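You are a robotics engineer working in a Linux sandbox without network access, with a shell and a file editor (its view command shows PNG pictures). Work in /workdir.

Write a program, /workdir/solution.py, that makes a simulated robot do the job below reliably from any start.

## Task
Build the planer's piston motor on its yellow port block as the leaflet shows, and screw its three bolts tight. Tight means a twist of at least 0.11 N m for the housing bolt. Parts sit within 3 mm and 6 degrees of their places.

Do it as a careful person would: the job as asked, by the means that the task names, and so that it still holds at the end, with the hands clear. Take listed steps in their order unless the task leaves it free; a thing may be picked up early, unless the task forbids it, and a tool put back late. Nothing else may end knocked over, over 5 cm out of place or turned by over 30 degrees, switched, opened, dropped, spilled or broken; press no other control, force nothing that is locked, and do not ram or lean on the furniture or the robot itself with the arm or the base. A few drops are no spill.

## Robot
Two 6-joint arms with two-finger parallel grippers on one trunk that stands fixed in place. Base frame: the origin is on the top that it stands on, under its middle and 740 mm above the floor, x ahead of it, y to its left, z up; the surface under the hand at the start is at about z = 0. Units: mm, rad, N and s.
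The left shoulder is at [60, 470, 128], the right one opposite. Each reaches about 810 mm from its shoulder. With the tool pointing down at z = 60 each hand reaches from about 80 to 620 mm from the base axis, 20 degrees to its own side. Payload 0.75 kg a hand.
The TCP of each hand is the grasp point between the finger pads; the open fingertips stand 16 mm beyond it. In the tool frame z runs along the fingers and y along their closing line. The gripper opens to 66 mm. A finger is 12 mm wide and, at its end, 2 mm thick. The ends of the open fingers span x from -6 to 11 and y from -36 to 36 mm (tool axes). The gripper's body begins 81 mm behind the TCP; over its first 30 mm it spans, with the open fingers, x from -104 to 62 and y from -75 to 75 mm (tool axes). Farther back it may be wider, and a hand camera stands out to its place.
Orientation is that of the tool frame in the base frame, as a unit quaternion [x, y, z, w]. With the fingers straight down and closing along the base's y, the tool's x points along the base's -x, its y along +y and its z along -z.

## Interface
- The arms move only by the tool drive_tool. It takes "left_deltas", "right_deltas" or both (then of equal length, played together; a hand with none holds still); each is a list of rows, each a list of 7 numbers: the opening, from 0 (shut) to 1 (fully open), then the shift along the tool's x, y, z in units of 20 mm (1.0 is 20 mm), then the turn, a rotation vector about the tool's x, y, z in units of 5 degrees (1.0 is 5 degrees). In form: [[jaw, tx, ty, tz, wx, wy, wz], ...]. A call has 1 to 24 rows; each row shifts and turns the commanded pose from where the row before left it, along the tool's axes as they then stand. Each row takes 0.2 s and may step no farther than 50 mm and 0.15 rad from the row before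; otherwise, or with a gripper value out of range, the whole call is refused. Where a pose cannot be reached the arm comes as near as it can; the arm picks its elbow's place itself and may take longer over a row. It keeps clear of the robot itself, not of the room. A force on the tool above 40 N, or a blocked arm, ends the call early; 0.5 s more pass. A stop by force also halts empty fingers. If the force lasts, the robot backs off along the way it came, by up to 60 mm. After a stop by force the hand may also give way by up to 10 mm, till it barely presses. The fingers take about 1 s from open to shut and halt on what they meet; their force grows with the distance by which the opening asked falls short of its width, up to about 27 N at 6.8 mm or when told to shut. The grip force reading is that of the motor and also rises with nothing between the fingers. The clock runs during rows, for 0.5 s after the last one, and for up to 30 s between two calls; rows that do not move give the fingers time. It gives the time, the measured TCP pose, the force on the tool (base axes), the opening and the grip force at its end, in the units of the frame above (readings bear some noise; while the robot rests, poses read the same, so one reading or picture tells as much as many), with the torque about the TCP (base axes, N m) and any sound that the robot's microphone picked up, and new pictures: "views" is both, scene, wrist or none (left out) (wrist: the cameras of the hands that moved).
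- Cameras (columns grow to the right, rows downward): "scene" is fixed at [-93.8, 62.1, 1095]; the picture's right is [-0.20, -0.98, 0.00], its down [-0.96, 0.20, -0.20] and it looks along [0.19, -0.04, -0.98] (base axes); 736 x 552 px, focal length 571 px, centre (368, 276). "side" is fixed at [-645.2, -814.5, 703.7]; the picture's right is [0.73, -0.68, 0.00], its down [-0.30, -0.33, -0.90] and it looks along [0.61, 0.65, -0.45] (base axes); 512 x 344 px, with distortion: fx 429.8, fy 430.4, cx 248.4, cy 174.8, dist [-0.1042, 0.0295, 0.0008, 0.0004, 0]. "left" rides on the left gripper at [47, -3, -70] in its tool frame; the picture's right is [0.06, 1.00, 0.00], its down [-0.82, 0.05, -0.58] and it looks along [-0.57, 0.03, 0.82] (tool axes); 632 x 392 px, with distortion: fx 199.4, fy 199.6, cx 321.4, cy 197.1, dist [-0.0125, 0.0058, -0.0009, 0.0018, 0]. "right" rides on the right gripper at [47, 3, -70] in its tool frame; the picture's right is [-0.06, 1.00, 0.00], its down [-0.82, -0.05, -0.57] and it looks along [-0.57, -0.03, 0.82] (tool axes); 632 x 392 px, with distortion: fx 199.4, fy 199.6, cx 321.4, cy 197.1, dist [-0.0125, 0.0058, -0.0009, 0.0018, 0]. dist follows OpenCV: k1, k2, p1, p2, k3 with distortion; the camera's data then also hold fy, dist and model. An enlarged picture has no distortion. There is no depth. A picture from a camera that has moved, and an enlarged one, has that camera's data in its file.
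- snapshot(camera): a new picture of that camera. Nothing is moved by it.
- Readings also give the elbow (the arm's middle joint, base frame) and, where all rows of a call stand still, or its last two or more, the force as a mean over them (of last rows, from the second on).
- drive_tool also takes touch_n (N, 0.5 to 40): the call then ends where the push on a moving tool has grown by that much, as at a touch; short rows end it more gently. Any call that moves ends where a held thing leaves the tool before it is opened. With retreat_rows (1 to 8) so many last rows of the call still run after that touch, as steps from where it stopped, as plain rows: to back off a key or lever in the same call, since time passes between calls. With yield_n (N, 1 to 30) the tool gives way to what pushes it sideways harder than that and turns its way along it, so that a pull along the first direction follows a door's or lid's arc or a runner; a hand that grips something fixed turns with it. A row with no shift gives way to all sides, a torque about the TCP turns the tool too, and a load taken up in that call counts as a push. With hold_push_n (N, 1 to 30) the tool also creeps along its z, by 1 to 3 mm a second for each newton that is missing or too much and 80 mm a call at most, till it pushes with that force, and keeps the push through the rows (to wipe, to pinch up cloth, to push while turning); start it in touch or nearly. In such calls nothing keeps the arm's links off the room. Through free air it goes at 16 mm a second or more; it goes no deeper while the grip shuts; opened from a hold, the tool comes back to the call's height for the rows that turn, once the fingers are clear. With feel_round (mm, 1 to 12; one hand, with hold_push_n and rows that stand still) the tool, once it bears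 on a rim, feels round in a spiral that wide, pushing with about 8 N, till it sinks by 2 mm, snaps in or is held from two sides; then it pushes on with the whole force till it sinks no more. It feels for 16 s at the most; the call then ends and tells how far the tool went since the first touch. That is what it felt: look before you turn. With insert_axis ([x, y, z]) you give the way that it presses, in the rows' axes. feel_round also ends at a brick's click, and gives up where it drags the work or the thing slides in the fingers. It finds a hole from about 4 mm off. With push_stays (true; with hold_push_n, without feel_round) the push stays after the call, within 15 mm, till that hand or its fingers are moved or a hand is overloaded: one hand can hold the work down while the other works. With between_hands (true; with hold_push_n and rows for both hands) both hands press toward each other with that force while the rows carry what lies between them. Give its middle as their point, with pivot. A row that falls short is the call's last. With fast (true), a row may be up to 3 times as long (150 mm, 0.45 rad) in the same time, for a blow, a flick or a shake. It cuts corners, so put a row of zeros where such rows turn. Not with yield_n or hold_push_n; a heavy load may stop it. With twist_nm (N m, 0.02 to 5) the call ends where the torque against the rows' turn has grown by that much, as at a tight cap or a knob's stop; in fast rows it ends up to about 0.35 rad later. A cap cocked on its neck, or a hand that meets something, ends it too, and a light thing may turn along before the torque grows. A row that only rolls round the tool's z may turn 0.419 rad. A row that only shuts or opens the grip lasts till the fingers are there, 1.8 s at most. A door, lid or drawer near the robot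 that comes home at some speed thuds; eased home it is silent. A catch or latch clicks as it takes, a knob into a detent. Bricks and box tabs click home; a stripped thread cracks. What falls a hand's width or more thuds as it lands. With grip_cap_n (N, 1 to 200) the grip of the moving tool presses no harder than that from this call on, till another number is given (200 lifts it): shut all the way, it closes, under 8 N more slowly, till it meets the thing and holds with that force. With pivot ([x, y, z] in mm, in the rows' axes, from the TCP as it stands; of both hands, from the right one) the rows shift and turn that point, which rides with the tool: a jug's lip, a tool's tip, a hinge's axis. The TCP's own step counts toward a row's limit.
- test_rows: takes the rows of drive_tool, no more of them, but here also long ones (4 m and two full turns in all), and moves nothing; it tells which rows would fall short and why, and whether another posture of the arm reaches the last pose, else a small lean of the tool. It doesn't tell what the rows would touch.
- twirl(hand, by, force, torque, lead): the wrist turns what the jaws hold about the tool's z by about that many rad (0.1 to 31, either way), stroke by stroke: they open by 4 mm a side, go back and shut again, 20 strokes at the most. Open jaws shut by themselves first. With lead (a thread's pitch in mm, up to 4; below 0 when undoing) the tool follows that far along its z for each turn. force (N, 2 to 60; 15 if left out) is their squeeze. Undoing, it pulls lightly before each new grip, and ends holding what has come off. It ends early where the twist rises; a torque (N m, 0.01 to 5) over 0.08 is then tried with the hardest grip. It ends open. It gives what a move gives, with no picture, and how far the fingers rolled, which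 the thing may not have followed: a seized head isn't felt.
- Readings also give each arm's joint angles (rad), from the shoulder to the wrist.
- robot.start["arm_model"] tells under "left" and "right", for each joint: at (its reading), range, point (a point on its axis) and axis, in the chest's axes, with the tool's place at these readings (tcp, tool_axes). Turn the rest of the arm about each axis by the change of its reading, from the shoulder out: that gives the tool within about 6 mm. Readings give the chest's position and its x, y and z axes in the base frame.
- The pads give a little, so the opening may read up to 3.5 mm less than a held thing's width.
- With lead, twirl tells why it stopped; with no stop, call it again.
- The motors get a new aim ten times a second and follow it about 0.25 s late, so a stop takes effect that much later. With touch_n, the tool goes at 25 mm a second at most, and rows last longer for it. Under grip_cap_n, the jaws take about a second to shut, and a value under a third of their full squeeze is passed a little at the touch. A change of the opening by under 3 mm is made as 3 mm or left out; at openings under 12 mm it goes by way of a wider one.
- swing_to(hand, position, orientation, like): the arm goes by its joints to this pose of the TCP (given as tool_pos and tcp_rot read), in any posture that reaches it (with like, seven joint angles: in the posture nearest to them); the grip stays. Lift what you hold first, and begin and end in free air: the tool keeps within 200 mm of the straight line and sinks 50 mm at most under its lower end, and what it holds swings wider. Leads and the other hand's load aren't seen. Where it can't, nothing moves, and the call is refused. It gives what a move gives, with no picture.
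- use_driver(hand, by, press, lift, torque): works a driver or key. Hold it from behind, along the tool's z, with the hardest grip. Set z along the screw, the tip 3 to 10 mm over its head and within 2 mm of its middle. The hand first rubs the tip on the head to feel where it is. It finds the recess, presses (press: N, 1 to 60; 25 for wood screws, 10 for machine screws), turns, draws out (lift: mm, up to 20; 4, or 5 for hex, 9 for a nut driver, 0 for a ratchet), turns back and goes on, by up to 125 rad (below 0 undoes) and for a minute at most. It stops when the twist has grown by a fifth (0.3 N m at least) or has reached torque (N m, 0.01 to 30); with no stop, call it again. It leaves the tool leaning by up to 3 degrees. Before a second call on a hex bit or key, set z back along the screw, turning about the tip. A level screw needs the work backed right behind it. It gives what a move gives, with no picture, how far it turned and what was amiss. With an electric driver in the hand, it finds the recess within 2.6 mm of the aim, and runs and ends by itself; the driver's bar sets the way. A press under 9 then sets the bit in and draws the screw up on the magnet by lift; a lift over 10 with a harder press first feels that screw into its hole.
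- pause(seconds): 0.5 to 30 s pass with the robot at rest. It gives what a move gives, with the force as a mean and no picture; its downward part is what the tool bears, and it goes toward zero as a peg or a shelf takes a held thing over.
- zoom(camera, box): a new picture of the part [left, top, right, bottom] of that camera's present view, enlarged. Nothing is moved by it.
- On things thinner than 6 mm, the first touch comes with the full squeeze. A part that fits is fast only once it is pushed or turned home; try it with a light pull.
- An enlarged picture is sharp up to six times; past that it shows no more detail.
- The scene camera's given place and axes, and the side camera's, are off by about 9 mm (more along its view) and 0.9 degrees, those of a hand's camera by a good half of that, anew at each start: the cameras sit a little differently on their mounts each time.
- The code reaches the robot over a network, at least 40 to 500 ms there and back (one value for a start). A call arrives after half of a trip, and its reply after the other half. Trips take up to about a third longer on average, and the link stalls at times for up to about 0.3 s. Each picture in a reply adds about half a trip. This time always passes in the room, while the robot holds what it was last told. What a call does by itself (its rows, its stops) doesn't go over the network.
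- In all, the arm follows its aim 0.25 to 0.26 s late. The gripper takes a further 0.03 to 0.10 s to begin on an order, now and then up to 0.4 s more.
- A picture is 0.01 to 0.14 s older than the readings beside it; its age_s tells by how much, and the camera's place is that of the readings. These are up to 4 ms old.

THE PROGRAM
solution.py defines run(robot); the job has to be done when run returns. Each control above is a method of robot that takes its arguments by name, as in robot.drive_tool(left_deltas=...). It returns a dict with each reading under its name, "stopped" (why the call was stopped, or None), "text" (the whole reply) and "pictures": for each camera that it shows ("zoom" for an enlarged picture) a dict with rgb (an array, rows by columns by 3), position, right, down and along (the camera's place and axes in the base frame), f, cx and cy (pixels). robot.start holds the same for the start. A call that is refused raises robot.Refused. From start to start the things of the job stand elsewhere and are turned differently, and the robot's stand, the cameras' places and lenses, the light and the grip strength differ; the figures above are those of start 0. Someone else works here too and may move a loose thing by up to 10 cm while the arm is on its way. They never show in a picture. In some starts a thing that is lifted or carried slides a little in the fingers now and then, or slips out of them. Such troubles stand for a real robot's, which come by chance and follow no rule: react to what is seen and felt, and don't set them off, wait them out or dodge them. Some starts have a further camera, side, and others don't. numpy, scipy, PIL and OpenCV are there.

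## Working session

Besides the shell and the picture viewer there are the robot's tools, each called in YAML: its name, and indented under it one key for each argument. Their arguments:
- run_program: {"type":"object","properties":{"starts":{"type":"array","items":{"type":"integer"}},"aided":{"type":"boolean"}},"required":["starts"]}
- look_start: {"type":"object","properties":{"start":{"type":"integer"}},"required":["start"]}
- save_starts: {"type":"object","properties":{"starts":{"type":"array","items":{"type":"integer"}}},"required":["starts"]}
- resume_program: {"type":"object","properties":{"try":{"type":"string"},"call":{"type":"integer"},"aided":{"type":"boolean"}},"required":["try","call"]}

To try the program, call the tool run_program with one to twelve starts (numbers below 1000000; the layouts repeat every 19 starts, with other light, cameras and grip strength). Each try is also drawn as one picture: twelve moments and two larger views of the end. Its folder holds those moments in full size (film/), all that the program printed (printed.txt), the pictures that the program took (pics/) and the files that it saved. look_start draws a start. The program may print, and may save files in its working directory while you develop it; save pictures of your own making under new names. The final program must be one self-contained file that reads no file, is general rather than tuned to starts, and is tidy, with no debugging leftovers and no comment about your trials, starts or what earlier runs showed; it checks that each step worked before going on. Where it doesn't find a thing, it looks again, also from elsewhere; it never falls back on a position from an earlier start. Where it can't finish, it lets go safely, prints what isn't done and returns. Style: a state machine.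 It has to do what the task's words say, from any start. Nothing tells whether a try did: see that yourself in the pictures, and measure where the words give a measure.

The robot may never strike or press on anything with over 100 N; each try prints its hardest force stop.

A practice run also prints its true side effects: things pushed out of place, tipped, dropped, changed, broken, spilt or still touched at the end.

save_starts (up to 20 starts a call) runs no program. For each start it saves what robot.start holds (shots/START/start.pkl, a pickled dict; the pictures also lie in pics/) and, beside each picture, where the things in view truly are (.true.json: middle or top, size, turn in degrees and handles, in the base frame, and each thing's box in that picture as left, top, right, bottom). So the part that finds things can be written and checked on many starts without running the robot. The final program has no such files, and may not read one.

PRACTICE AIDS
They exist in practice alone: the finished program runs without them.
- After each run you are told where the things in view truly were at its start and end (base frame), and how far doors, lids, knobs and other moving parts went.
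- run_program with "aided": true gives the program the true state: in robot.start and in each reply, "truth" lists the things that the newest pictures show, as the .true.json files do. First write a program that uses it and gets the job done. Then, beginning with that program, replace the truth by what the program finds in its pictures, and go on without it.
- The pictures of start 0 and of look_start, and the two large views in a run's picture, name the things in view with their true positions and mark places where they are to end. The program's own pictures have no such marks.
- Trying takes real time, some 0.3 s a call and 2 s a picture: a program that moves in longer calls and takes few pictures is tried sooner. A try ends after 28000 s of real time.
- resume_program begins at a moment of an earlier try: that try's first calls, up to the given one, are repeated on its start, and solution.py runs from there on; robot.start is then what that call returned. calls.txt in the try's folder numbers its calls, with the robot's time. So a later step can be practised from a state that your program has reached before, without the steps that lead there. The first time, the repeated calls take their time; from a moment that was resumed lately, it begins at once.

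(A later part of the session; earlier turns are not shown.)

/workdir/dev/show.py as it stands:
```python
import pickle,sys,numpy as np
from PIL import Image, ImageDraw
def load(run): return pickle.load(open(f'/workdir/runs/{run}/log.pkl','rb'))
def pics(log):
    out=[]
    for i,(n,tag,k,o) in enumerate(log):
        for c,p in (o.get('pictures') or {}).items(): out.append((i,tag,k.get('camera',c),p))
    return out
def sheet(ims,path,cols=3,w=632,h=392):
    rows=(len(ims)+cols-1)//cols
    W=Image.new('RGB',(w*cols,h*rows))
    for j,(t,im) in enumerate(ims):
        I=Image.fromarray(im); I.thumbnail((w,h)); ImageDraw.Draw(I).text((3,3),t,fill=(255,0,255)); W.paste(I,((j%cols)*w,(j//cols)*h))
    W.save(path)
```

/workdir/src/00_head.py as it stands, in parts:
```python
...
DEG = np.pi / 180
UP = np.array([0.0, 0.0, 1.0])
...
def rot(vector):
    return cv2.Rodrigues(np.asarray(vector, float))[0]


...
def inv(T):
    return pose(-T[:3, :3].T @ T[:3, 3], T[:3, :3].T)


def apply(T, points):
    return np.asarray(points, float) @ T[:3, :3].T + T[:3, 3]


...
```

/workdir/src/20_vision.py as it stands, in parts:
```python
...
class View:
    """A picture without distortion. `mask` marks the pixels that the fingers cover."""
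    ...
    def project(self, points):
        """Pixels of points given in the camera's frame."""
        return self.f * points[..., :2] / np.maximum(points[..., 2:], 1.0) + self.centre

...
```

View /workdir/pics/c1.png

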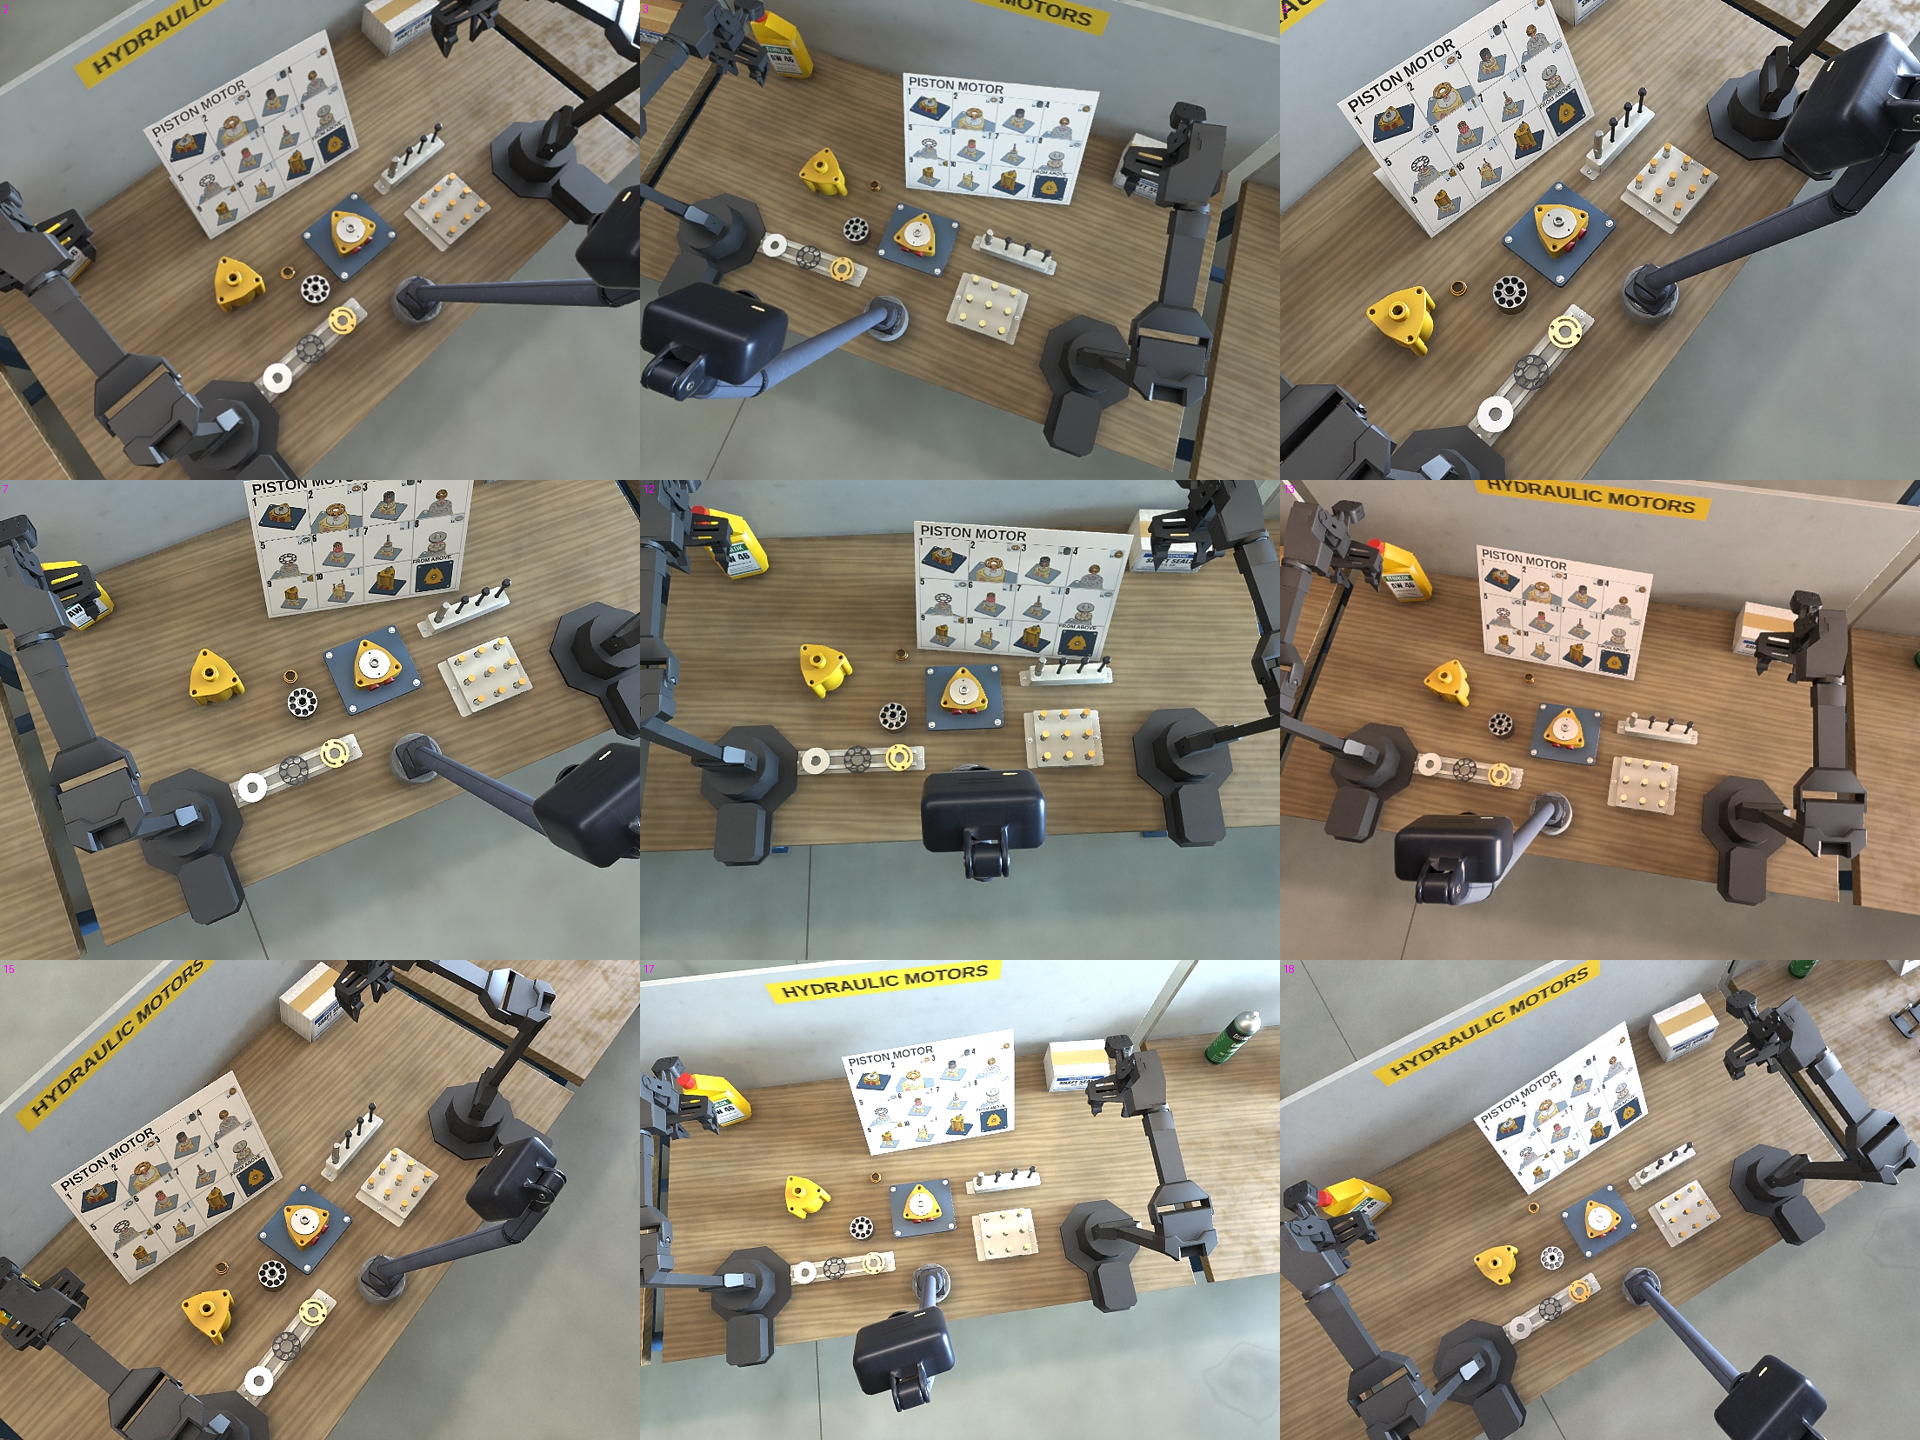

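```bash
cd /workdir/dev && python3 - <<'E'
from lib import *
from scipy.optimize import least_squares
data={12:((640,480),[(917,648),(1103,662),(1133,535),(915,521)]),3:((640,0),[(906,188),(1072,205),(1099,92),(904,73)]),13:((1280,480),[(1483,659),(1634,680),(1652,573),(1477,545)]),2:((0,0),[(208,239),(358,147),(325,30),(143,129)]),15:((0,960),[(131,1284),(283,1182),(233,1071),(52,1185)]),17:((640,960),[(870,1155),(1013,1130),(1014,1029),(843,1057)]),18:((1280,960),[(1529,1194),(1649,1115),(1625,1021),(1474,1118)])}
for s,(o,c) in data.items():
    st=pickle.load(open('/workdir/shots/%d/start.pkl'%s,'rb')); v=View(st['pictures']['scene']); px=(np.array(c)-o)*736/640
    def pts(p):
        x,y,a,w,h,l=p; R=rot(UP*a); 
        return np.array([[0,w/2,0],[0,-w/2,0],[h*np.sin(l),-w/2,h*np.cos(l)],[h*np.sin(l),w/2,h*np.cos(l)]])@R.T+[x,y,0]
    r=least_squares(lambda p:(v.project(apply(inv(v.given),pts(p)))-px).ravel(),[350,0,0,400,280,.6]); p=r.x
    print(s,p[:2],p[2]/DEG,p[3:5],p[5]/DEG,np.abs(r.fun).max(),pts(p)[:2,:2].round().tolist())
E
```

```text
12 [ 316.9  -114.94] -6.961313989471218 [430.37 288.12] 36.6395220229294 0.8495890454571509 [[343.0, 99.0], [291.0, -329.0]]
3 [ 365.93 -134.21] 12.90416291250543 [434.03 295.44] 35.7043960882709 0.7522716925945474 [[317.0, 77.0], [414.0, -346.0]]
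13 [391.19  60.68] -1.4544487060744355 [425.29 302.12] 35.07111248041919 1.672631399574101 [[397.0, 273.0], [386.0, -152.0]]
2 [406.77  15.49] -8.038576363471645 [418.24 296.51] 29.328449487490886 0.8600063121613175 [[436.0, 223.0], [378.0, -192.0]]
15 [380.12 141.68] -15.106550200676804 [416.99 318.42] 26.80889105860498 1.2512295472546384 [[434.0, 343.0], [326.0, -60.0]]
17 [395.27 -78.37] 1.9618525012345658 [417.77 297.73] 30.69730103835104 1.3306285527424961 [[388.0, 130.0], [402.0, -287.0]]
18 [406.47 -64.17] 3.3525615793255863 [424.63 315.32] 28.579306390535262 0.7042588608488813 [[394.0, 148.0], [419.0, -276.0]]
```

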